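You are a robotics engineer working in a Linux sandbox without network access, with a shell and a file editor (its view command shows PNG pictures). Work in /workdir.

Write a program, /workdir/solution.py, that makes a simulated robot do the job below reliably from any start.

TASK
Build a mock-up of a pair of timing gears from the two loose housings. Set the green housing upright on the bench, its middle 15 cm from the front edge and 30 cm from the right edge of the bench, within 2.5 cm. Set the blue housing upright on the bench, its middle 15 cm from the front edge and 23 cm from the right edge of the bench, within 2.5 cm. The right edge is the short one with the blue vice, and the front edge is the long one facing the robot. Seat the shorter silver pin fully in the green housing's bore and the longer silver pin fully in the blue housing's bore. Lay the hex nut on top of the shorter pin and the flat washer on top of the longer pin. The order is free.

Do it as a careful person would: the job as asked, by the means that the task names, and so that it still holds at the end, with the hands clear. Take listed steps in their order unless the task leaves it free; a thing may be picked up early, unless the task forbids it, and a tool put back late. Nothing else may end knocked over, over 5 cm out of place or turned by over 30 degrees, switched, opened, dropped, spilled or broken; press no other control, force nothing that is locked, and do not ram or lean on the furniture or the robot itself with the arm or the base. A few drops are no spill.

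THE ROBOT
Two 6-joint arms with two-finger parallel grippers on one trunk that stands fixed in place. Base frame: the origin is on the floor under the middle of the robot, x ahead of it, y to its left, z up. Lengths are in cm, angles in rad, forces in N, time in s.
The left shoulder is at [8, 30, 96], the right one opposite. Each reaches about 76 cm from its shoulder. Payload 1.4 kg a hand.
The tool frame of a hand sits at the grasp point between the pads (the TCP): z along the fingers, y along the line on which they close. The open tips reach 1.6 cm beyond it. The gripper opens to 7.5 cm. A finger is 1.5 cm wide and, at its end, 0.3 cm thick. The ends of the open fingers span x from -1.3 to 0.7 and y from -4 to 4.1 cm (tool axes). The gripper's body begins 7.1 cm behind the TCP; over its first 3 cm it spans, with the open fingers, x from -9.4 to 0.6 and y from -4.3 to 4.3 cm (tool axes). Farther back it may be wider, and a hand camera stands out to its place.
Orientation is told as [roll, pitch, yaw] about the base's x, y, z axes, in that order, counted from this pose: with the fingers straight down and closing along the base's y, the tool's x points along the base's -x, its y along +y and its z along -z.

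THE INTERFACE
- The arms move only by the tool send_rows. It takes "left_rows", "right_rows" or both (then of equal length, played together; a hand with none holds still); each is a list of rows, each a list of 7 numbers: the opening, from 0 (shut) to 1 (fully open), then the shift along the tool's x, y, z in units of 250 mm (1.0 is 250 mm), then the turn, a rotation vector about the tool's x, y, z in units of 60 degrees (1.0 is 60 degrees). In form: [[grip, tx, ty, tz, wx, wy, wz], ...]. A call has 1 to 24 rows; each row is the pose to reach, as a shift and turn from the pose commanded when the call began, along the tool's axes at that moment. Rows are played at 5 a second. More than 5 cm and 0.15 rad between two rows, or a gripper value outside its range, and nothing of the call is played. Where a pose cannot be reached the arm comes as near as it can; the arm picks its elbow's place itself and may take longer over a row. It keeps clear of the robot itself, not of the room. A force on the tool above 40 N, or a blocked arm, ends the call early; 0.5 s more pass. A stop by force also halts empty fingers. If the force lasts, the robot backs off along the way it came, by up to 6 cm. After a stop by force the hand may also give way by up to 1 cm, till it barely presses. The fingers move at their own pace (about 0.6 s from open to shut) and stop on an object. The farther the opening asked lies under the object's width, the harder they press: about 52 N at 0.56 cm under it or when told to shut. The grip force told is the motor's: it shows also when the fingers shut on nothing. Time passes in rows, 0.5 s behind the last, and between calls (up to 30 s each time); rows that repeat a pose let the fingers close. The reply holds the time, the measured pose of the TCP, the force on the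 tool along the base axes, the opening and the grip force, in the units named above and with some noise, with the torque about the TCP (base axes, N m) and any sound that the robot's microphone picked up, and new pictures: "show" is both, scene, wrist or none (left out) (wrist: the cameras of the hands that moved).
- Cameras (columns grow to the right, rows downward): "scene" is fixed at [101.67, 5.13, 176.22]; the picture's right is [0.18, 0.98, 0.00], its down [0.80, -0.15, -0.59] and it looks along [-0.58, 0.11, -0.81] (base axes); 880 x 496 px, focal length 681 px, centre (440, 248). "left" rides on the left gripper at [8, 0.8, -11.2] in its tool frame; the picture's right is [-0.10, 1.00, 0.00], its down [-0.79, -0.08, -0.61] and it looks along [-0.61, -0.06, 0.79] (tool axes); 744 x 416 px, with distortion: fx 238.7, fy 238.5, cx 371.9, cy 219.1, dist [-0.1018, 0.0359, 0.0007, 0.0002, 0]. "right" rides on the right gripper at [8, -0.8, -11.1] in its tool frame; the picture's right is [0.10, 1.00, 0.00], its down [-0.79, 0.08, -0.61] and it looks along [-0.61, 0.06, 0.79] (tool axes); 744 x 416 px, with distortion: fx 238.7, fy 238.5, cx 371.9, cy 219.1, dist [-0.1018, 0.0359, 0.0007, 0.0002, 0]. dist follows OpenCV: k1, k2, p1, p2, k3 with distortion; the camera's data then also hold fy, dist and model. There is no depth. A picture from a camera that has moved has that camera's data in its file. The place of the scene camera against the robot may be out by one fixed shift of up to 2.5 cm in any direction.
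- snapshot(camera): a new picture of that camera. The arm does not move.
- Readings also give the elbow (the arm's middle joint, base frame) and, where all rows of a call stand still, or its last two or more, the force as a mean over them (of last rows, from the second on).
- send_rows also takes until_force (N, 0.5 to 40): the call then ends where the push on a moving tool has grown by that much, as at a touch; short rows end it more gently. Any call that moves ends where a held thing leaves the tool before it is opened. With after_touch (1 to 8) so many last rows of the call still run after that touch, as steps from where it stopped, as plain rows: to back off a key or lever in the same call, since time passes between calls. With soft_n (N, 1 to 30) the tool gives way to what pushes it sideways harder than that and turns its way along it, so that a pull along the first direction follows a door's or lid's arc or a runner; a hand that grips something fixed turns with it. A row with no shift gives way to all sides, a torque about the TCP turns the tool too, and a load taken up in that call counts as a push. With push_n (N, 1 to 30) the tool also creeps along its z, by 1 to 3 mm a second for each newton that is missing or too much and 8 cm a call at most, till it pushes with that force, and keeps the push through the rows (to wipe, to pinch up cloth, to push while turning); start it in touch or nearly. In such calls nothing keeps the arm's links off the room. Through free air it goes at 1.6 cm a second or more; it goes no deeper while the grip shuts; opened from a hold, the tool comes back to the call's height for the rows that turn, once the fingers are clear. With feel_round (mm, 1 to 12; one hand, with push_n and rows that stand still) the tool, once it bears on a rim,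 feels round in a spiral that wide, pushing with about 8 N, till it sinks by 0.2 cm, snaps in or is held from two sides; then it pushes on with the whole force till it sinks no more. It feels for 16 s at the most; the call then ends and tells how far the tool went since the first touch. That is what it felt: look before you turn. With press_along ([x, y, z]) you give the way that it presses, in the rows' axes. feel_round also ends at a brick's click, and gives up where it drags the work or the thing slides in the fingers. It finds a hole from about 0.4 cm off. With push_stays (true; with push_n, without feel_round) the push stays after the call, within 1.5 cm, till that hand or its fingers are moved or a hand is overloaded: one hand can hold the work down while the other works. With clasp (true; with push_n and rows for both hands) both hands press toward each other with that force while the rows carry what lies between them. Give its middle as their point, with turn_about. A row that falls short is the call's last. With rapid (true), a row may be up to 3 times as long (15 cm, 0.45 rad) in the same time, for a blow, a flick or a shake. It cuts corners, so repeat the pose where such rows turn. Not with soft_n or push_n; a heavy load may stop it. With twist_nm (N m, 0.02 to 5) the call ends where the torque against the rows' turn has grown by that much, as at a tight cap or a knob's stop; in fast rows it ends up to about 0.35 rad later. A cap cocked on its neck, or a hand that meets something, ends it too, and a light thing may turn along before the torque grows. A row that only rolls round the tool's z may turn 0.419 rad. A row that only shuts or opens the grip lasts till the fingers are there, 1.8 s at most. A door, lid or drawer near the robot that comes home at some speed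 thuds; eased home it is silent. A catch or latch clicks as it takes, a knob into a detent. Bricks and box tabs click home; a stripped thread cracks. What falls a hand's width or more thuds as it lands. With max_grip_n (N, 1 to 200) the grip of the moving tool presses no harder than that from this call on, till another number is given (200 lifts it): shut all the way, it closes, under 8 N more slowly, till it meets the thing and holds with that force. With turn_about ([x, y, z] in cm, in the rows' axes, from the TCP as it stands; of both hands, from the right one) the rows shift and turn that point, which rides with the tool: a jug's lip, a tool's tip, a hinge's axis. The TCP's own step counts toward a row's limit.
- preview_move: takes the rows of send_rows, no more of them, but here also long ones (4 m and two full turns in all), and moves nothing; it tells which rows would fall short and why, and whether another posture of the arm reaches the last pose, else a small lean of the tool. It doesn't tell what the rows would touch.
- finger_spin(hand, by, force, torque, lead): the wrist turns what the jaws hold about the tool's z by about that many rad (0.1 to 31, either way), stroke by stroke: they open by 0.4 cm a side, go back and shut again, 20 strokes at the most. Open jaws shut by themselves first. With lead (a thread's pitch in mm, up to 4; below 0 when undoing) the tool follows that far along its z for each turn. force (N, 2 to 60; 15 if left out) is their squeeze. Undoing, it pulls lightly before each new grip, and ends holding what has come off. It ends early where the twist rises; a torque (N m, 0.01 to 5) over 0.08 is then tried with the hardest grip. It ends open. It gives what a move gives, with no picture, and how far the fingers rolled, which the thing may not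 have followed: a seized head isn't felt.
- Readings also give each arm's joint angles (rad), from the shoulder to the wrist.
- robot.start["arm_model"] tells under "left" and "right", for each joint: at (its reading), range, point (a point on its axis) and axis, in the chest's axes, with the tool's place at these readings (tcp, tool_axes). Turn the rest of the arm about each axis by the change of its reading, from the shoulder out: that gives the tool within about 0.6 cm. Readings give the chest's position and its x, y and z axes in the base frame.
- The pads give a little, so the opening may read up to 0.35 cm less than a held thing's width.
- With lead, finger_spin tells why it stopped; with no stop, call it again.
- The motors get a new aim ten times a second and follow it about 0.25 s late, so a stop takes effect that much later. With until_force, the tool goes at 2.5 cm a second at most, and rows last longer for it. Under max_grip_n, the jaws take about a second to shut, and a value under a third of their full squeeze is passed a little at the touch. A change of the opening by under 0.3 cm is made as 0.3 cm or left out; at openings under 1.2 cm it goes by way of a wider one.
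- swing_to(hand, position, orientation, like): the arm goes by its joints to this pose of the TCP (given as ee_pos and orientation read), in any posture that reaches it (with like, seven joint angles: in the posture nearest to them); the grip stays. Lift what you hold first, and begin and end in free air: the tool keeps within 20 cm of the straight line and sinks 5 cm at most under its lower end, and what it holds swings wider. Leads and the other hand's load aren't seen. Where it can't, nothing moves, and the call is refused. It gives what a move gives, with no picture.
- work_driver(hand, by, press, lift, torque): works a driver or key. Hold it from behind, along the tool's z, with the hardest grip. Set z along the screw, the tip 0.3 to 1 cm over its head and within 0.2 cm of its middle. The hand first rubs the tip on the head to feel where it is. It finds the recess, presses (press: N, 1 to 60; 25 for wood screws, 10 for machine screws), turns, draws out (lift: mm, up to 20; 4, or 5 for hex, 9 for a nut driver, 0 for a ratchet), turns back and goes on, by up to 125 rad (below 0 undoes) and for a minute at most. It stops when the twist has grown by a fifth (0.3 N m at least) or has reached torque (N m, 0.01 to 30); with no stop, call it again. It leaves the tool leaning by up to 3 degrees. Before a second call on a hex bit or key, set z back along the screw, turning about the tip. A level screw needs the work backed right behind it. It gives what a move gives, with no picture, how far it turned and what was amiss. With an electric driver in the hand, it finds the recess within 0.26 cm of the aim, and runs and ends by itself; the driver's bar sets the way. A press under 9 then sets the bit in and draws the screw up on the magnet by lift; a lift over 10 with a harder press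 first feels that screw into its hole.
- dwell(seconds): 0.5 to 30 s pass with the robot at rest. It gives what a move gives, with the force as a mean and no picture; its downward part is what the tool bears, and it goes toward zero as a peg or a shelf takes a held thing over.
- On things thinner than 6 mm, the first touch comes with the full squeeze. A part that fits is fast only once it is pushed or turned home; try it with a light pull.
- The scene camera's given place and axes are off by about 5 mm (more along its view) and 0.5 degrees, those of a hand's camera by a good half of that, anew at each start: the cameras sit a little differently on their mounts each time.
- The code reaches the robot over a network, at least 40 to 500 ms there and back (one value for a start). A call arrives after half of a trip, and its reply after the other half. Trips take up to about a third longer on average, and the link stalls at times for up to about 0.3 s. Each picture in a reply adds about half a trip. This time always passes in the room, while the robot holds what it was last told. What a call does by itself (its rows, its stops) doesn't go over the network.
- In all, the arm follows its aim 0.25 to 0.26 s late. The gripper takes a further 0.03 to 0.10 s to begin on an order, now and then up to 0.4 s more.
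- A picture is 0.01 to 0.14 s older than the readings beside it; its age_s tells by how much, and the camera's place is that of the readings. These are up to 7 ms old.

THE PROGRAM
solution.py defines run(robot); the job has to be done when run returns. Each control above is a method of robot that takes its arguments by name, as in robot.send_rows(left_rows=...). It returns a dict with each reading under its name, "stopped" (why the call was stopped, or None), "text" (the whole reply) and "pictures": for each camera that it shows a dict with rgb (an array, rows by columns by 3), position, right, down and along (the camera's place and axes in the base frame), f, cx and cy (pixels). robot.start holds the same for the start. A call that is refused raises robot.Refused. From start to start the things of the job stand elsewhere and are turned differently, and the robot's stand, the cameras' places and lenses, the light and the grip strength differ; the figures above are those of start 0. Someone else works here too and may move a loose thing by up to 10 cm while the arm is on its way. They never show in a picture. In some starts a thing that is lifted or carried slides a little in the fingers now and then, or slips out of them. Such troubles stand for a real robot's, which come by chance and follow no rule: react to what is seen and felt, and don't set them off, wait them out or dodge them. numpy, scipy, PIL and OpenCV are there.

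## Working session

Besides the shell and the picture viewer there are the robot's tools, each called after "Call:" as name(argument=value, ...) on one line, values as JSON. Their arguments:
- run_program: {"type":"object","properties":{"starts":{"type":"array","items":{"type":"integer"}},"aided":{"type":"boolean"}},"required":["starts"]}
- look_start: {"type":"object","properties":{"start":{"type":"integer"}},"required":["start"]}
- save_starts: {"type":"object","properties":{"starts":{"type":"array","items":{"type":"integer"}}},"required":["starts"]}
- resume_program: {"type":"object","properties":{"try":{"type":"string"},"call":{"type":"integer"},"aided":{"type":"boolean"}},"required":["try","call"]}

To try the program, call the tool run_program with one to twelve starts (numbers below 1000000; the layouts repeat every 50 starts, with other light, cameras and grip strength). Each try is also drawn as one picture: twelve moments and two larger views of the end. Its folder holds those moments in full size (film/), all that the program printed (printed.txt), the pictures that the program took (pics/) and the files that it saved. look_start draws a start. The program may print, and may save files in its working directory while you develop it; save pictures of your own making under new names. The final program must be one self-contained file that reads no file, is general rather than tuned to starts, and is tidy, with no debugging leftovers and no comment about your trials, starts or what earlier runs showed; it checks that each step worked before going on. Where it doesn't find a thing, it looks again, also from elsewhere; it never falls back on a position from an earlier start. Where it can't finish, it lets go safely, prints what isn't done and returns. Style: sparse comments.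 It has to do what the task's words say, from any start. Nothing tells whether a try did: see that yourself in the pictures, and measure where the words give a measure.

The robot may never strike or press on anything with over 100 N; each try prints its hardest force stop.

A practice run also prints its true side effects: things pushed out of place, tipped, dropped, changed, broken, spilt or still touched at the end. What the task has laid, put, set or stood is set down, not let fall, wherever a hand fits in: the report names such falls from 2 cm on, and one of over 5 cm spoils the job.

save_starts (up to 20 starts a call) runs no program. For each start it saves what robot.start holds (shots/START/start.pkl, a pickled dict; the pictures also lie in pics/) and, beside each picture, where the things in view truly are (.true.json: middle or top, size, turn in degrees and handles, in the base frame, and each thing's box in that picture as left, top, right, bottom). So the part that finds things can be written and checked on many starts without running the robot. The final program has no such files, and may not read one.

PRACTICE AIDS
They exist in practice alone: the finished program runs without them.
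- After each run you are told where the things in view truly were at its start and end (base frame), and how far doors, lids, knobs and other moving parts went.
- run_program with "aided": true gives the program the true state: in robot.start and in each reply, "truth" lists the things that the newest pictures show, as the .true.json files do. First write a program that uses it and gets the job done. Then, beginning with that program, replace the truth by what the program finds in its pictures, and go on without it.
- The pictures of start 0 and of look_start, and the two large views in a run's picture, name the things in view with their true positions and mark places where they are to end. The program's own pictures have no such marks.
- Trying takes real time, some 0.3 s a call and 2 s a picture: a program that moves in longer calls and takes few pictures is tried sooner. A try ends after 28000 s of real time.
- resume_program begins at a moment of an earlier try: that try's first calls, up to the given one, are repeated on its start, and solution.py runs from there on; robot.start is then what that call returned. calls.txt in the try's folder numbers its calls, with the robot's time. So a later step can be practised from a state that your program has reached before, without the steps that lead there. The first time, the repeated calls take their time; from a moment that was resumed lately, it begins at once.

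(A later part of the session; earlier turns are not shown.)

```bash
cd /workdir && cat src/h_job.py
```

```text
# ---------------------------------------------------------------- looking about

class Trouble(Exception):
    pass


class Scout(World):
    def travel(self, arm, p, R):
        """Takes the empty hand over everything to this pose, once the other hand is out of the way."""
        for other in self.arms:
            if other is not arm and norm(p - self.rest(arm)) > 4:
                self.park(other)
        here, turned = arm.pose()
        high = BENCH + 10
        if here[2] < high - 2:
            arm.follow([(here + UP * 2.5, turned), (arm.within_reach(np.r_[here[:2], high], turned), turned)], 2.0)
        arm.grip = 1.0
        over = [(arm.within_reach(np.r_[p[:2], high], R), R)] if p[2] < high and norm((p - here)[:2]) > 4 else []
        if not arm.follow(over + [(p, R)], 3.5):
            raise Trouble(f"the {arm.name} arm met something")

    def rest(self, arm):
        return np.array([27, arm.pivots[0, 1] * 1.1, BENCH + 18])

    def park(self, arm):
        if norm(arm.pose()[0] - self.rest(arm)) > 4:
            self.travel(arm, self.rest(arm), hand_turn(0, 0.1))

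    def peer(self, spot, targets=(), swing=0.0, back=0.0, height=10):
        """Looks at a spot with the nearer hand's camera, so that it shows short of the fingertips."""
        arm = min(self.arms, key=lambda arm: norm(spot - arm.pivots[0]))
        for tilt in np.arange(0.1 + back, 0.9, 0.08):
            R = hand_turn(arm.bearing(spot) + swing, tilt)
            eye, ray = R @ [8, 0, -11.2], R @ [-5.5, 0, 12.8]
            p = spot - eye + ray * (height + eye[2] + BENCH - spot[2]) / ray[2]
            if arm.margin(p, R) > 0.15:
                break
        self.travel(arm, arm.within_reach(p, R), R)
        return self.look(arm, targets, edges=True)

    def overview(self):
        for arm in self.arms:
            self.park(arm)
        return self.look(edges=True)

    def sweep(self):
        """Views of the whole area: the scene's, then the hands' along the front and farther back."""
        yield self.overview()
        yield self.overview()
        low, high = self.area()
        for x, ys in ((11, (0.14, 0.36, 0.56, 0.76)), (22, (0.7, 0.42, 0.2))):
            for y in ys:
                yield self.peer(on_bench([low[0] + x, low[1] + y * (high[1] - low[1])]), height=13)

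    def confirm(self, part):
        """Looks closely at where the part should be, from several sides; follows it if it is nearby."""
        for swing, back in ((0, 0.1), (0.6, 0.3), (-0.6, 0.2), (0, 0.4)):
            spot = self.place(part)
            view = self.peer(spot + UP * SIZE[part.kind][1] / 2, [part], swing, back)
            if part in view.seen:
                return True
            if spot[2] < BENCH + 1:
                self.search(view, part, spot)
            elif self.below(part)[0].known:
                self.follow_along(part, self.below(part)[0], 0.35)
        part.rejected.append(on_bench(self.place(part)))
        part.known = False
        return False

    def find(self, part):
        """Searches ever more widely until a close view shows the part."""
        self.say("find", part.kind)
        if part.known and self.confirm(part):
            return
        part.rejected = []
        for view in self.sweep():
            if self.search(view, part) and self.confirm(part):
                return
        raise Trouble("it was not found")

    def find_corner(self):
        inside = np.min([self.place(part)[:2] for part in self.known()] or [[50, -10]], 0) - 2
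        views = [self.overview()]
        for offset in ([-2, -4], [-2, 10], [4, -8], [-6, 0], [-4, 20], [0, -14]):
            views.append(self.peer(on_bench(inside + offset), height=14))
            front = find_edge(views, 0, inside[0], (inside[1], inside[1] + 45))
            right = front and find_edge(views, 1, inside[1], (front + 2, front + 24))
            if len(views) > 2 and right is not None:
                self.estimate.reset("corner", [front, right], [1.0, 1.0])
                self.fit_edges(views[-1])
                return
        raise Trouble("the bench's edges were not found")


# ---------------------------------------------------------------- the job

class Job(Scout):
    LEAN = 0.24
    TRIES = 5

    def obstacles(self, *but):
        but = [*but, *self.riders(but[0])] if but else []
        standing = [part for part in self.known() if part.holder is None and part not in but]
        return np.vstack([np.zeros(4)] + [columns(part.kind, *self.pose(part)) for part in standing])

    def below(self, part):
        """The parts that this one belongs on, from the top down."""
        under = self.parts.get(GOES_ON.get(part.kind))
        return [under] + self.below(under) if under else []

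    def goal(self, part):
        if part.kind in HOUSINGS:  # a little apart, so that one flange can't land on the other
            return on_bench(self.corner() + FROM_EDGES[part.kind] + [0, 0.3 if part.kind == "green" else -0.3])
        under = self.below(part)[0]
        return self.place(under) + UP * (0 if part.kind in PINS else SIZE[under.kind][1])

    def riders(self, part):
        """The parts that stand in or over this housing."""
        return [other for other in map(self.parts.get, PINS + RINGS) if part.kind in HOUSINGS and other.known
                and not other.holder and norm((self.place(other) - self.place(part))[:2]) < 1.2]

    def in_place(self, part):
        if not part.known or part.holder or not all(self.in_place(under) for under in self.below(part)[:1]):
            return False
        miss = self.place(part) - self.goal(part)
        slack = 0.7 if part.kind in PINS else 1.7 if self.riders(part) else 1.1
        return norm(miss[:2]) < slack and abs(miss[2]) < 0.3

    def stretch(self, p):
        return np.min([arm.stretch(p) for arm in self.arms], 0)

    def spare_spots(self, part):
        """Free places within easy reach, the nearest first."""
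        spots = on_bench(self.corner() + grid(np.arange(6, 21, 2.0), np.arange(8, 55, 2.0)))
        taken = [self.place(other) for other in self.known() if other is not part]
        taken += [self.goal(self.parts[kind]) for kind in HOUSINGS]
        room = norm(spots[:, None] - on_bench(taken)).min(1)
        cost = norm(spots - self.place(part)) + 6 * np.maximum(9 - room, 0) + 2 * np.maximum(self.stretch(spots), 50)
        return spots[np.argsort(cost)[:8]]

    def put_way(self, part, arm, tilt, load, spot):
        """The cost, yaw and lean for setting the part down at a spot, or else at its goal; or None."""
        foot = self.goal(part) if spot is None else spot
        under, options = self.below(part)[:1] if spot is None else [], []
        yaws = arm.bearing(foot) + np.radians(np.arange(-60, 61, 10))
        for lean in np.radians([0, 5, 10, 15] if part.kind == "washer" else [0]):
            stands = [(foot, tilt + lean)]
            if under and part.kind in PINS:
                stands.append((foot + UP * (SIZE[under[0].kind][1] - 1), tilt + self.LEAN))
            way = best_yaw(arm, part.kind, stands, yaws, self.obstacles(part, *under), self.corner()[0] + 26, load)
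            options += [(way[0] + 5 * lean ** 2, way[1], lean)] if way else []
        return min(options, default=None)

    def plan(self, part, spot):
        """The arm, its tilt and yaw for taking the part, and the yaw and lean for setting it down; or None."""
        (foot, R), best = self.pose(part), (np.inf,)
        obstacles = self.obstacles(part)
        for arm in self.arms:
            for tilt in np.radians(np.arange(10, 61, 5)):
                cost = (12 if part.kind == "washer" else 1.5) * tilt ** 2
                if cost > best[0]:
                    break
                yaws = arm.bearing(foot) + np.radians(np.arange(-70, 71, 10))
                if part.kind == "nut":
                    yaws = np.arctan2(R[1, 0], R[0, 0]) + np.radians(np.arange(0, 360, 60))
                take = best_yaw(arm, part.kind, [(foot, tilt)], yaws, obstacles, self.corner()[0] + 26)
                if take:
                    load = load_balls(part.kind, (foot, R), grip_pose(part.kind, foot, take[1], tilt))
                    put = self.put_way(part, arm, tilt, load, spot)
                    if put and cost + take[0] + put[0] < best[0]:
                        best = cost + take[0] + put[0], arm, tilt, take[1], *put[1:]
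        self.say("plan", part.kind, spot, len(best) > 1 and best[1].name, np.degrees(best[2:]), "cost %.2f" % best[0])
        return best[1:] or None

    def take(self, part, arm, tilt, yaw, trusted):
        """Grips the part; gives False, with nothing touched, if it doesn't show where it should be."""
        def pose(lift=0.0):
            p, R = grip_pose(part.kind, self.place(part), yaw, tilt)
            return p + UP * lift, R

        def still_there():
            return (part in self.look(arm, [part]).seen or trusted) and norm(pose()[0] - p) < 1.5

        p, R = pose()
        self.travel(arm, arm.within_reach(np.r_[p[:2], max(BENCH + 8.5, p[2] + 3)], R), R)
        if not still_there():
            return False
        arm.grip = (width(part.kind) + 2.6) / 7.5
        if not arm.follow([pose(3.0), pose(1.3)], 1.2):
            raise Trouble("the hand met something above it")
        if not still_there():
            return False
        arm.grip = (width(part.kind) + 1.6) / 7.5
        if part.kind == "washer":
            self.straddle(part, arm, pose)
        else:
            hover = 0.35 * (part.kind == "nut")  # tips that touch the bench can't be shifted sideways
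            arm.shift([pose(max(hover + 0.1, 0.3))])
            arm.settle(*pose(hover), 0.12, 0.15, 0.15)
            arm.settle(*pose(), 0.4, 0.12, 0.3, 3)
        self.say("at", arm.pose()[0] - pose()[0])
        for force in [4] * (part.kind == "washer") + [GRIP[part.kind][3]]:  # a hard first touch can flick it away
            arm.set_grip(0, force)
            self.say("grip", arm.opening)
            if abs(arm.opening - width(part.kind) + 0.1) > 0.3:
                part.sure = part.turn_known = False
                self.estimate.fade(part.kind, 1, [0.4, 0.4, 0, 0, 0, 0])
                self.back_off(arm, part)
                raise Trouble("the grip missed it")
        self.hold(part, arm)
        return True

    def straddle(self, part, arm, pose):
        """Stands the fingertips on the bench close beside a flat part, and checks that it lies right between them."""
        def tips(x):
            p, R = arm.pose(x)
            return (p + R @ FINGER[0])[2:] - BENCH - 0.05

        for _ in range(3):
            arm.grip = (width(part.kind) + 1.6) / 7.5
            arm.shift([pose(0.6)])
            arm.settle(*pose(0.5), 0.12, 0.15, 0.15)
            arm.touch_down(arm.pose()[0][2] - pose()[0][2])
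            self.say("touch", tips(self.estimate.x), arm.pose()[0] - pose()[0])
            self.estimate.x, self.estimate.cov = self.estimate.fit(tips, arm.blocks, self.estimate.x, 0.1)
            arm.set_grip(width(part.kind) + 0.6)
            self.look(arm, [part])
            if norm((arm.pose()[0] - pose()[0])[:2]) < 0.28:
                return
            arm.shift([(arm.pose()[0] + UP * 0.9, pose()[1])])
        arm.touch_down(0.9)

    def back_off(self, arm, part):
        arm.set_grip(max(width(part.kind) + 1.6, arm.opening + 1))
        p, R = arm.pose()
        arm.follow([(p + UP * 1.5, R), (p + UP * 2.8 - 1.5 * R[:, 2], R)], 0.8)
        self.estimate.fade(arm.blocks[1], 0, arm.SWAY)

    def aimed(self, part, foot, yaw, lean=0.0):
        """The tool's pose that stands the held part there, tipped by lean over its edge nearest the hand."""
        (tool, turned), (p, R) = part.holder.pose(), self.pose(part)
        righting = np.cross(R[:, 2], UP)
        upright = rot(righting / max(1, norm(righting) / 0.6)) @ turned
        upright = rot(UP * wrap(yaw - np.arctan2(upright[1, 1], upright[0, 1]) + np.pi / 2)) @ upright
        edge = rot(UP * yaw) @ [-SIZE[part.kind][0], 0, 0]
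        tip = rot(rot(UP * yaw) @ [0, -lean, 0])
        return foot + edge - tip @ (upright @ turned.T @ (p - tool) + edge), tip @ upright

    def check_grip(self, part):
        if part.holder.opening < width(part.kind) - 0.6:
            self.say("slipped", part.holder.opening, self.place(part))
            self.let_go(part, BENCH, 1.0)
            part.named = part.turn_known = False
            raise Trouble("it slipped out")

    def carry(self, part, p, R):
        """Lifts the part and takes it, as low as the other parts allow, to above this pose of the tool."""
        arm = part.holder
        balls = np.vstack([hand_balls(arm.opening), load_balls(part.kind, self.pose(part), arm.pose())])
        for leg in route(arm.pose(), (p, R), balls, self.obstacles(), arm.pose()[0][2] + 1.4, self.corner()[0]):
            self.say("leg", len(leg), leg[0][0][2] - arm.pose()[0][2])
            done = arm.rise(leg[0][0][2]) and arm.follow(leg, 1.3)
            self.check_grip(part)
            if not done:
                raise Trouble("it met something on the way")

    def watch(self, part, housing=None):
        """Sees how the part sits in the fingers, and that the housing that it goes to is still there."""
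        self.estimate.fade(part.kind, 1, [0.04, 0, 0.04, 0, 0.01, 0])
        view = self.look(part.holder, [part] + self.below(part))
        if part not in view.seen:
            self.estimate.fade(part.kind, 1, [0.3, 0, 0.3, 0, 0.1, 0])
            self.track(view, [part], [part])
        if housing and housing not in view.seen:
            if not self.search(view, housing, self.place(housing)) or not self.in_place(housing):
                housing.sure = False
                raise Trouble(f"the {housing.kind} housing has moved")

    def release(self, part, level):
        arm = part.holder
        self.check_grip(part)
        self.say("down", self.place(part) - self.goal(part))
        self.let_go(part, level)
        self.back_off(arm, part)
        self.look(arm, [part] + self.below(part))
        self.say("left", self.place(part) - self.goal(part), part.sure)

    def set_down(self, part, yaw, lean, spot):
        arm, under = part.holder, self.below(part) if spot is None else []

        def pose(lift):
            return self.aimed(part, (self.goal(part) if spot is None else spot) + UP * lift, yaw, lean)

        self.carry(part, *pose(1.3))
        self.watch(part, *under[-1:])
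        if self.place(part)[2] - (self.goal(part) if under else on_bench([0, 0]))[2] > 2:
            arm.follow([pose(1.2)], 0.6)
            self.watch(part)
        arm.shift([pose(0.5)])
        if under:
            self.watch(part)
            arm.settle(*pose(0.4), 0.1)
        arm.settle(*pose(0.03), 0.3 if under else 0.5, 0.12, 1, 3)
        self.release(part, self.goal(part)[2] if under else BENCH)

    def slide(self, housing, foot, yaw):
        """Shifts a housing along the bench, so that its pin comes with it."""
        arm, riders = housing.holder, self.riders(housing)
        arm.follow([self.aimed(housing, spot + UP * 0.2, yaw) for spot in (self.place(housing), foot)], 0.3)
        arm.settle(*self.aimed(housing, foot, yaw), 0.5, 0.15, 1, 3)
        for rider in riders:
            self.follow_along(rider, housing, 0.2)
        self.release(housing, BENCH)

    def insert(self, pin, yaw):
        """Dips the leaning pin's edge in the bore, draws it to the wall, which centres the housing, and rights it."""
        arm, housing = pin.holder, self.below(pin)[0]
        rim, outward = SIZE[housing.kind][1], rot(UP * yaw)[:, 0]

        def pose(out, lift, lean=self.LEAN):
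            return self.aimed(pin, self.place(housing) + outward * out + UP * (rim + lift), yaw, lean)

        def height():
            return self.place(pin)[2] - BENCH

        self.carry(pin, *pose(0.45, 1.4, 0))
        for out in (0.45, 0.6, 0.35):
            self.watch(pin, housing)
            arm.follow([pose(out, 1.2)], 0.6)
            self.watch(pin)
            arm.shift([pose(out, 0.5)])
            self.watch(pin)
            arm.settle(*pose(out, 0.25), 0.12)
            self.say("hover", self.rel(pin, yaw))
            arm.settle(*pose(out, -0.25), 0.3, 0.1, 1, 3)
            self.say("dip", self.rel(pin, yaw))
            arm.settle(*pose(-0.2, -0.65), 0.2, 0.15, 1, 3)
            self.say("swept", self.rel(pin, yaw))
            if height() < rim - 0.05:
                arm.shift([pose(-0.3, -1.0, self.LEAN / 2), pose(-0.3, -1.5, 0)], 0.25)
                self.say("upright", self.rel(pin, yaw))
            self.check_grip(pin)
            if height() < rim - 0.5:
                arm.settle(*pose(0, -rim, 0), 0.4, 0.15, 1, 3)
                if height() < 0.5:
                    self.follow_along(housing, pin, 0.3)
                    return self.release(pin, BENCH)
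            p, R = arm.pose()
            arm.follow([(p + UP * (rim + 1.4 - height()), R)], 0.4)
            arm.rise(arm.pose()[0][2] + rim + 1.4 - height())
            self.check_grip(pin)
            self.estimate.fade(housing.kind, 1, [0.4, 0.4, 0, 0, 0, 0.15])
            self.estimate.fade(pin.kind, 1, [0.1, 0, 0.1, 0, 0.04, 0])
            self.estimate.fade(arm.blocks[1], 0, arm.SWAY)
            arm.shift([pose(0.45, 1.6, 0)], 0.6)
        raise Trouble("it doesn't go into the bore")

    def move(self, part, spot=None):
        """Takes the part to a spot on the bench, or else to its goal."""
        for trusted in (False, False, True):
            plan = self.plan(part, spot)
            if plan is None:
                raise Trouble("no hand can take it there")
            arm, part.tilt, take, put, lean = plan
            if self.take(part, arm, part.tilt, take, trusted):
                if self.riders(part):
                    return self.slide(part, self.goal(part) if spot is None else spot, put)
                if part.kind in PINS and spot is None:
                    return self.insert(part, put)
                return self.set_down(part, put, lean, spot)
            self.find(part)
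        raise Trouble("it doesn't stay where it was seen")

    def in_the_way(self, part):
        """The part that has to go to a spare spot before this one can go to its place, if any."""
        riding = [rider for housing in self.known() for rider in self.riders(housing)]
        others = [other for other in self.known() if other not in [part] + riding and not self.in_place(other)]
        for other in others if part.kind in HOUSINGS else []:
            radius = 3.4 if other.kind in HOUSINGS else SIZE[other.kind][0]
            if norm((self.place(other) - self.goal(part))[:2]) < 3.7 + radius:
                return other
        if self.plan(part, None):
            return None
        if self.stretch(self.place(part)) > 60:  # the hand that reaches it leans too far to finish with it
            return part
        ends = on_bench([self.place(part), self.goal(part)])
        return min(others, key=lambda other: norm(self.place(other) - ends).min(), default=part)

    def advance(self, part):
        other = self.in_the_way(part)
        if other is None:
            return self.move(part)
        for spot in self.spare_spots(other):
            if self.plan(other, spot):
                return self.move(other, spot)
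        raise Trouble(f"no hand can move the {NAMES[other.kind]}")

    def put_aside(self, part):
        """Stands a held part on a free spot, or failing that lowers it as far as it goes and lets go."""
        arm = part.holder
        try:
            load = load_balls(part.kind, self.pose(part), arm.pose())
            for spot in self.spare_spots(part):
                put = self.put_way(part, arm, part.tilt, load, spot)
                if put:
                    return self.set_down(part, *put[1:], spot)
        except Trouble:
            if part.holder is None:
                return
        p, R = arm.pose()
        arm.follow([(p - UP * (self.place(part)[2] - BENCH + 0.3), R)], 0.4)
        self.let_go(part, BENCH, 1.0)
        self.back_off(arm, part)

    def attempt(self, action, part):
        try:
            action(part)
        except Trouble as trouble:
            self.say("TROUBLE", part.kind, trouble)
            part.failures.append(str(trouble))
            for held in self.known():
                if held.holder:
                    self.put_aside(held)

    def work(self):
        parts = list(self.parts.values())
        for part in parts[:2]:
            self.attempt(self.find, part)
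        self.find_corner()
        inspected = False
        for turn in range(40):
            self.overview()
            for part in parts:
                if not part.sure and len(part.failures) < self.TRIES:
                    self.attempt(self.find, part)
            if turn == 0:
                self.peer(on_bench(self.corner() + [9, 7]), height=13)
                self.say("corner", self.corner())
            ready = [part for part in parts if part.sure and len(part.failures) < self.TRIES and not self.in_place(part)
                     and all(self.in_place(under) for under in self.below(part))]
            if ready:
                inspected = False
                self.attempt(self.advance, min(ready, key=lambda part: (part.kind in RINGS, len(part.failures))))
            elif all(part.sure or len(part.failures) >= self.TRIES for part in parts):
                if inspected:
                    return
                inspected = True
                for part in parts:
                    part.sure = False


def run(robot):
    job = Job(robot)
    try:
        job.work()
        for arm in job.arms:
            job.park(arm)
    except (Trouble, robot.Refused) as trouble:
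        print("Stopped:", trouble)
    for part in job.parts.values():
        if job.corner() is None or not (part.sure and job.in_place(part)):
            print(f"Not done: the {NAMES[part.kind]} is not in its place", *[f"({why})" for why in part.failures[-1:]])
```

```bash
cd /workdir && cat src/a_head.py src/b_view.py src/c_find.py src/d_filter.py
```

```text
"""Sets two housings on the bench, seats a pin in each and tops the pins with a nut and a washer.

Lengths are in cm. One Kalman filter holds the places of the parts and of the bench's edges together
with the errors of the cameras and arms; every picture refines it by fitting the parts' outlines.
"""
import cv2
import numpy as np
from scipy.linalg import block_diag
from scipy.spatial.transform import Rotation

BENCH = 82.0
UP = np.array([0.0, 0.0, 1.0])
FINGERS_DOWN = np.diag([-1.0, 1.0, -1.0])
JOINTS = [0, 1, 3, 4, 5, 6]

# Radius where it is gripped, and height.
SIZE = {"blue": (1.8, 2.3), "green": (2.0, 2.0), "long": (1.25, 5.7), "short": (1.25, 4.8),
        "nut": (0.86, 0.8), "washer": (1.2, 0.25)}
HOUSINGS, PINS, RINGS = ("blue", "green"), ("long", "short"), ("nut", "washer")
NAMES = {"blue": "blue housing", "green": "green housing", "long": "longer pin", "short": "shorter pin",
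         "nut": "nut", "washer": "washer"}
LOOKS_LIKE = {"long": "short", "short": "long", "nut": "washer", "washer": "nut"}
BORE = 1.39
FLANGE = (2.9, 2.4, 0.4)
FROM_EDGES = {"green": (15.0, 30.0), "blue": (15.0, 23.0)}
GOES_ON = {"short": "green", "long": "blue", "nut": "short", "washer": "long"}


def rot(v):
    return cv2.Rodrigues(np.array(v, float))[0]


def rotvec(R):
    return Rotation.from_matrix(R).as_rotvec()


def norm(v):
    return np.linalg.norm(v, axis=-1)


def unit(v):
    return v / (norm(v)[..., None] + 1e-12)


def wrap(angle, period=2 * np.pi):
    return (angle + period / 2) % period - period / 2


def grid(xs, ys):
    return np.stack(np.meshgrid(xs, ys, indexing="ij"), -1).reshape(-1, 2)


def square(reach, step):
    steps = np.arange(-reach, reach + step / 2, step)
    return np.pad(grid(steps, steps), ((0, 0), (0, 1)))


def on_bench(xy):
    xy = np.asarray(xy, float)[..., :2]
    return np.concatenate([xy, np.full(xy.shape[:-1] + (1,), BENCH)], -1)


# ---------------------------------------------------------------- pictures

def sample(image, uv):
    flat = uv.reshape(-1, 2).astype(np.float32)
    count = len(flat)
    flat = np.pad(flat, ((0, 512 - count % 512), (0, 0))).reshape(-1, 512, 2)
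    out = cv2.remap(image, flat, None, cv2.INTER_LINEAR, borderMode=cv2.BORDER_REPLICATE)
    return out.reshape(-1, *image.shape[2:])[:count].reshape(*uv.shape[:-1], *image.shape[2:])


def blur(image, sigma):
    return cv2.GaussianBlur(image, (0, 0), sigma)


def normals(uv):
    t = unit(np.gradient(uv, axis=-2))
    return np.stack([t[..., 1], -t[..., 0]], -1)


class View:
    """A picture with its lens, its pose (eye, axes) and a field of edge directions."""

    def __init__(self, picture):
        self.eye = np.array(picture["position"], float)
        told = np.array([picture["right"], picture["down"], picture["along"]]).T
        self.axes = Rotation.from_matrix(told).as_matrix()
        self.focal = np.array([picture["f"], picture.get("fy", picture["f"])])
        self.centre = np.array([picture["cx"], picture["cy"]]) - 0.5
        self.dist = np.array(picture.get("dist", np.zeros(5)), float)
        self.rgb = blur(picture["rgb"].astype(np.float32), 0.6)
        self.hand = None
        self.solids = {}
        log = np.log(self.rgb + 25)
        gx, gy = (cv2.Sobel(log, cv2.CV_32F, dx, 1 - dx, ksize=3, scale=1 / 8) for dx in (1, 0))
        xx, yy, xy = (blur((a * b).mean(2), 0.7) for a, b in ((gx, gx), (gy, gy), (gx, gy)))
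        self.noise = float(np.sqrt(np.percentile(xx + yy, 30)))
        floor = (2.2 * self.noise) ** 2 + 0.006 ** 2
        self.field = np.dstack([xx - yy, 2 * xy, xx + yy]) / (xx + yy + floor)[..., None]

    def lens(self, local):
        z = np.maximum(local[..., 2], 1e-3)
        x, y = np.clip(local[..., 0] / z, -3, 3), np.clip(local[..., 1] / z, -3, 3)
        k1, k2, p1, p2, k3 = self.dist
        r2 = x * x + y * y
        gain = 1 + r2 * (k1 + r2 * (k2 + r2 * k3))
        u = x * gain + 2 * p1 * x * y + p2 * (r2 + 2 * x * x)
        v = y * gain + p1 * (r2 + 2 * y * y) + 2 * p2 * x * y
        return np.stack([u, v], -1) * self.focal + self.centre

    def project(self, points):
        return self.lens((points - self.eye) @ self.axes)

    def pixels(self, points):
        """Pixels to a cm at these points."""
        return self.focal[0] / norm(points - self.eye)

    def steepness(self, points):
        return unit(self.eye - points)[..., 2]

    def shows(self, points, but=None):
        """Which points are in the picture and hidden neither by the camera's hand nor by a known part."""
        uv = self.project(points)
        seen = (uv > 3).all(-1) & (uv < np.array(self.rgb.shape[1::-1]) - 4).all(-1)
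        if self.hand is not None:
            p, R, opening = self.hand
            for faces in hand_solids(opening):
                seen &= ~pierces((self.eye - p) @ R, (points - p) @ R, faces)
        for part, (p, R) in self.solids.items():
            if part is not but:
                radius, height = SIZE[part.kind]
                seen &= ~blocked((self.eye - p) @ R, (points - p) @ R, radius + 0.06, 0, height + 0.04)
        return seen

    def agreement(self, uv, n):
        """Per piece of outline: 1 where the picture has an edge along it, -1 across it, else 0."""
        f = sample(self.field, uv)
        return (f[..., 0] * (n[..., 0] ** 2 - n[..., 1] ** 2) + f[..., 1] * 2 * n[..., 0] * n[..., 1]).mean(-1)

    def snap(self, uv, reach):
        """Moves each piece of outline onto the nearest edge; gives it with its normals and contrast."""
        n = normals(uv)
        t = np.arange(-reach - 0.75, reach + 0.76, 0.25)
        profile = sample(self.rgb, uv[:, :, None] + t[:, None] * n[:, :, None]).mean(1)
        slope = np.sqrt(((profile[:, 4:] - profile[:, :-4]) ** 2).mean(-1))
        t = t[3:-3]
        before, here, after = slope[:, :-2], slope[:, 1:-1], slope[:, 2:]
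        peaks = here * ((here >= before) & (here >= after))
        best = np.argmax(peaks * np.exp(-(t / reach) ** 2), 1)
        at = np.arange(len(uv)), best
        bend = np.minimum(before[at] - 2 * here[at] + after[at], -1e-9)
        offset = t[best] + 0.125 * np.clip((before[at] - after[at]) / bend, -1, 1)
        return uv + offset[:, None, None] * n, n, peaks[at] / (profile.mean((1, 2)) + 25)


# ---------------------------------------------------------------- outlines (pieces of 4 points)

def arc(radius, z, start, end, pieces):
    a = (start + (end - start) * (np.arange(4 * pieces) + 0.5) / (4 * pieces)).reshape(pieces, 4)
    return np.stack([radius * np.cos(a), radius * np.sin(a), np.full_like(a, z)], -1)


def ring(radius, z, pieces):
    return arc(radius, z, 0, 2 * np.pi, pieces)


def line(p, q, pieces):
    t = ((np.arange(4 * pieces) + 0.5) / (4 * pieces)).reshape(pieces, 4, 1)
    return np.array(p) * (1 - t) + np.array(q) * t


def blocked(eye, points, radius, z0, z1):
    """Whether an upright cylinder round the origin stands between the eye and the points."""
    d = points - eye
    rise = np.where(np.abs(d[..., 2]) < 1e-6, 1e-6, d[..., 2])
    ta, tb = (z0 - eye[2]) / rise, (z1 - eye[2]) / rise
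    lo, hi = np.maximum(np.minimum(ta, tb), 0), np.minimum(np.maximum(ta, tb), 1)
    nearest = np.clip(-(d[..., :2] @ eye[:2]) / ((d[..., :2] ** 2).sum(-1) + 1e-9), lo, hi)
    return (lo < hi) & (norm(eye[:2] + nearest[..., None] * d[..., :2]) < radius)


def pierces(eye, points, faces):
    """Whether the solid {x: faces[:, :3] @ x <= faces[:, 3]} stands between the eye and the points."""
    rate = (points - eye) @ faces[:, :3].T
    t = (faces[:, 3] - faces[:, :3] @ eye) / np.where(np.abs(rate) < 1e-6, 1e-6, rate)
    return np.where(rate <= -1e-6, t, 0).max(-1) < np.where(rate > -1e-6, t, 1).min(-1).clip(max=1)


def hand_solids(opening):
    inner = opening / 2 - 0.08
    solids = [np.array([[1, 0, 0, 1.0], [-1, 0, 0, 9.4], [0, 1, 0, 6.3], [0, -1, 0, 6.3], [0, 0, 1, -4.4]])]
    for side in (1, -1):
        solids.append(np.array([[1, 0, 0, 0.75], [0, 0, 1, 1.75], [0, -side, 0, -inner],
                                [0, side, 0.3, inner + 1.0], [-1, 0, 1, 2.3]]))
    return solids


def finger_outline(opening):
    """Both fingers as their hand's camera sees them, in the tool frame; the normals point inward."""
    front = [(0.62, 1.68, -3.4), (0.62, 0.8, -1.4), (0.62, 0.46, 0.3), (0.62, 0.26, 1.5)]
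    back = [(-0.49, 0.02, 1.6), (-0.86, 0.02, 1.2), (-1.49, 0.02, 0.5), (-2.1, 0.02, -0.3)]
    pieces = [line(p, q, 2) for edge in (front, back) for p, q in zip(edge, edge[1:])]
    one = np.vstack(pieces + [line((0.54, 0.18, 1.6), (0.54, 0.04, 1.6), 1)]) + [0, opening / 2, 0]
    return np.vstack([one, one[:, ::-1] * [1, -1, 1]])


def flange_outline(kind, eye):
    a, b, top = FLANGE
    corners = np.array([[a, -b], [a, b], [-a, b], [-a, -b], [a, -b]])
    out = []
    for i, (p, q) in enumerate(zip(corners, corners[1:])):
        along = unit(q - p)
        p, q = p + 0.8 * along, q - 0.8 * along
        if kind == "blue":  # one corner is chipped: leave out both that it may be
            p, q = p + 1.3 * along * (i % 2 == 0), q - 1.4 * along * (i % 2 == 1)
        z = 0.0 if (eye[:2] - p) @ [along[1], -along[0]] > 0 else top
        out.append(line([*p, z], [*q, z], 3))
    out = np.vstack(out)
    radius, height = SIZE[kind]
    return out[~blocked(eye, out, radius + 0.15, 0, height + 0.15).any(1)]


def outline(kind, eye, corners=True):
    """The edges of a part seen from eye, both in the part's frame (origin in the middle of its foot)."""
    radius, height = SIZE[kind]
    if kind == "washer":
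        return np.vstack([ring(radius, height, 10), ring(0.65, height, 6)])
    if kind == "nut":
        tips = [(0.93 * np.cos(a), 0.93 * np.sin(a), height - 0.05) for a in np.arange(7) * np.pi / 3]
        flats = [line(p, q, 2) for p, q in zip(tips, tips[1:])]
        return np.vstack([ring(0.42, height, 6)] + (flats if corners else [ring(radius, height - 0.05, 6)]))
    facing = np.arctan2(eye[1], eye[0])
    half = np.arccos(min(radius / (norm(eye[:2]) + 1e-9), 1))

    def flanks(z0, z1, pieces):
        feet = [radius * np.array([np.cos(a), np.sin(a)]) for a in (facing + half, facing - half)]
        return [line([*foot, z0], [*foot, z1], pieces) for foot in feet if half > 0.7]

    if kind in HOUSINGS:
        back = arc(radius, height - 0.05, facing + half, facing - half + 2 * np.pi, 5)
        out = [ring(BORE, height, 12), back] + flanks(0.9, height - 0.1, 1)
        return np.vstack(out + ([flange_outline(kind, eye)] if corners else []))
    out = flanks(0.2, height - 0.2, 4)
    for z, face_seen in ((height, eye[2] > height + 1), (0.0, eye[2] < -1)):
        if face_seen:
            out.append(ring(radius - 0.03, z, 10))
        elif half > 0.7:
            out.append(arc(radius - 0.02, z, facing - half, facing + half, 5))
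    return np.vstack(out or [ring(radius, height, 10)])


# ---------------------------------------------------------------- searching a picture

def edge_profile(view, axis, at, span):
    """How much of each bench-plane line {axis: at} over the span shows as an edge."""
    along = np.arange(*span, 0.4)
    best = np.zeros(len(at))
    for turn in np.radians([-1.5, -0.75, 0, 0.75, 1.5]):
        xy = np.empty((len(at), len(along), 2))
        xy[..., axis] = at[:, None] + turn * (along - along.mean())
        xy[..., 1 - axis] = along
        uv = view.project(on_bench(xy))
        seen = view.shows(on_bench(xy))
        agree = view.agreement(uv[:, :, None], normals(uv)[:, :, None])
        best = np.maximum(best, (agree * seen).sum(1) / np.maximum(seen.sum(1), 0.4 * len(along)))
    return blur(best[None], 1.0)[0]


def find_edge(views, axis, inside, span):
    """The straight edge that the most views agree on, going down the axis from inside the bench."""
    at = np.arange(inside, inside - 30, -0.1)
    profiles = np.array([edge_profile(view, axis, at, span) for view in views])
    votes = cv2.dilate(profiles, np.ones((1, 19))) > 0.45
    if votes.sum(0).max() < min(len(views), 2):
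        return None
    first = np.argmax(votes.sum(0))
    near = slice(max(first - 9, 0), first + 19)
    return at[near][np.argmax(profiles[votes[:, first], near], 1)].mean()


def tinted(rgb, kind):
    r, g, b = np.moveaxis(rgb + 10, -1, 0)
    if kind == "green":
        return (g > 1.3 * r) & (b > 1.12 * r) & (g > 1.05 * b)
    return (b > 1.25 * g) & (b > 1.25 * r) & (g < 1.2 * r)


def likeness(view, kind, spots, R=np.eye(3), but=None, edges_only=False):
    """How well the part, turned by R and with its foot at each of the nearby spots, fits the picture."""
    radius, height = SIZE[kind]

    def place(points):
        return spots[:, None, None] + points @ R.T

    def colours(points):
        return sample(view.rgb, view.project(place(points)))

    def shades(*radii, z=height):
        return np.log(colours(np.vstack([ring(r, z, 3) for r in radii])) + 10).mean(-1).reshape(len(spots), -1)

    def visible_mean(values, points, least):
        seen = view.shows(place(points)[:, :, 1], but)
        return (values * seen).sum(1) / np.maximum(seen.sum(1), least * seen.shape[1])

    edges = outline(kind, (view.eye - spots.mean(0)) @ R, corners=False)
    uv = view.project(place(edges))
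    agreement = view.agreement(uv, normals(uv[len(uv) // 2]))
    score = visible_mean(agreement, edges, 0.4 if edges_only else 0.7)
    if kind == "washer" and spots[:, 2].mean() > BENCH + 3:  # the bare pin has the same rim, but no hole
        score = np.minimum(score, visible_mean(agreement[:, -6:], edges[-6:], 0.4))
    if kind in HOUSINGS:
        body = np.vstack([ring(radius - 0.2, height, 6), ring(2.2, 0.4, 4)])
        colour = visible_mean(tinted(colours(body), kind).mean(-1), body, 0.4)
        return 0.5 * score + 0.5 * colour - tinted(colours(ring(5.0, 0.5, 6)), kind).mean((1, 2))
    if edges_only:
        return score
    outside = shades(1.9 if kind in RINGS else 2.2, z=0.2)
    around = np.median(outside, 1)[:, None]
    face = shades(0.75 * radius) - around
    if kind in PINS:
        busy = sample(view.field[..., 2], view.project(place(ring(0.3, height, 1)))).mean((1, 2))
        return score - 0.15 * busy - np.clip(-np.median(face, 1) - 0.25, 0, 0.5)
    score -= 1.5 * np.clip(np.percentile(np.abs(outside - around), 65, axis=1) - 0.04, 0, 0.25)
    hole = (shades(0.1) - around).mean(1)
    if kind == "nut":
        face = np.median(face, 1)
        return score + 0.7 * np.clip(np.maximum(face, 0) / 2 - hole - 0.72, -0.7, 0.1) - 2 * np.clip(-face, 0, 0.3)
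    darkest = np.percentile(shades(0.1, 0.25, 0.45, 0.65, 0.9) - around, 15, axis=1)
    score -= 2 * np.clip(-darkest - 0.2, 0, 0.3) + 2 * np.clip(hole - 0.05, 0, 0.3)
    return score + 0.5 * np.clip(np.percentile(face, 20, axis=1), 0, 0.2)


def scan(view, kind, low, high):
    """Scores of the upright part at the spots of a grid on the bench."""
    step = 0.4 if kind in HOUSINGS else 0.2
    tile = grid(np.arange(0, 4, step), np.arange(0, 4, step))
    spots, scores = [np.zeros((0, 3))], [np.zeros(0)]
    for corner in grid(np.arange(low[0], high[0], 4), np.arange(low[1], high[1], 4)):
        some = on_bench(corner + tile)
        top = some + UP * SIZE[kind][1]
        some = some[view.shows(top) & (view.pixels(top) * view.steepness(top) > (2.4 if kind in RINGS else 1.2))]
        if kind in HOUSINGS and len(some):
            rims = some[:, None] + ring(SIZE[kind][0] - 0.2, SIZE[kind][1], 2).reshape(-1, 3)
            some = some[tinted(sample(view.rgb, view.project(rims)), kind).any(1)]
        if len(some):
            spots.append(some)
            scores.append(likeness(view, kind, some))
    return np.vstack(spots), np.concatenate(scores)


def best_turn(view, kind, p, R):
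    """R turned about the part's axis so that the flange or the nut's flats fit the picture."""
    turns = [R @ rot(UP * a) for a in np.radians(np.arange(0, 60 if kind == "nut" else 180, 4))]
    scores = []
    for turn in turns:
        eye = (view.eye - p) @ turn
        points = p + (outline(kind, eye) if kind == "nut" else flange_outline(kind, eye)) @ turn.T
        uv = view.project(points)
        scores.append((view.agreement(uv, normals(uv)) * view.shows(points[:, 1])).sum())
    return turns[np.argmax(scores)]


# ---------------------------------------------------------------- estimation

class Filter:
    """An iterated Kalman filter over named blocks of unknowns."""

    def __init__(self):
        self.x, self.cov, self.at = np.zeros(0), np.zeros((0, 0)), {}

    def reset(self, name, mean, sd):
        if name not in self.at:
            self.at[name] = np.arange(len(sd)) + len(self.x)
            self.x, self.cov = np.pad(self.x, (0, len(sd))), np.pad(self.cov, (0, len(sd)))
        self.fade(name, 0, sd)
        self.x[self.at[name]] = mean

    def fade(self, name, keep, sd):
        """Scales a block by keep and makes it less sure by sd."""
        i = self.at[name]
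        self.x[i] *= keep
        self.cov[i] *= keep
        self.cov[:, i] *= keep
        self.cov[i, i] += np.square(sd)

    def sd(self, name):
        return np.sqrt(np.maximum(np.diag(self.cov)[self.at[name]], 0))

    def linear(self, function, x, names):
        value = function(x)
        slope = np.zeros((len(value), len(x)))
        for i in np.concatenate([self.at[name] for name in names]):
            if self.cov[i, i] > 0:
                nudged = x.copy()
                nudged[i] += 1e-4
                slope[:, i] = (function(nudged) - value) / 1e-4
        return value, slope

    def replace(self, name, function, names, sd):
        """A block becomes a function of the unknowns."""
        value, slope = self.linear(function, self.x, names)
        change = np.eye(len(self.x))
        change[self.at[name]] = slope
        self.cov = change @ self.cov @ change.T
        self.x[self.at[name]] = value
        self.fade(name, 1, sd)

    def fit(self, misfit, names, x, sd, shared=0):
        """The unknowns and their covariance if misfit(x) is 0 but for noise; outliers count little."""
        value, slope = self.linear(misfit, x, names)
        wanted = slope @ (x - self.x) - value
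        spread = slope @ self.cov @ slope.T + shared
        variance = np.square(sd) + np.zeros(len(value))
        for _ in range(4):
            inverse = np.linalg.inv(spread + np.diag(variance))
            variance = np.square(sd) + (variance * (inverse @ wanted)) ** 2 / 1.5
        gain = self.cov @ slope.T @ inverse
        cov = self.cov - gain @ slope @ self.cov
        return self.x + gain @ wanted, (cov + cov.T) / 2
```

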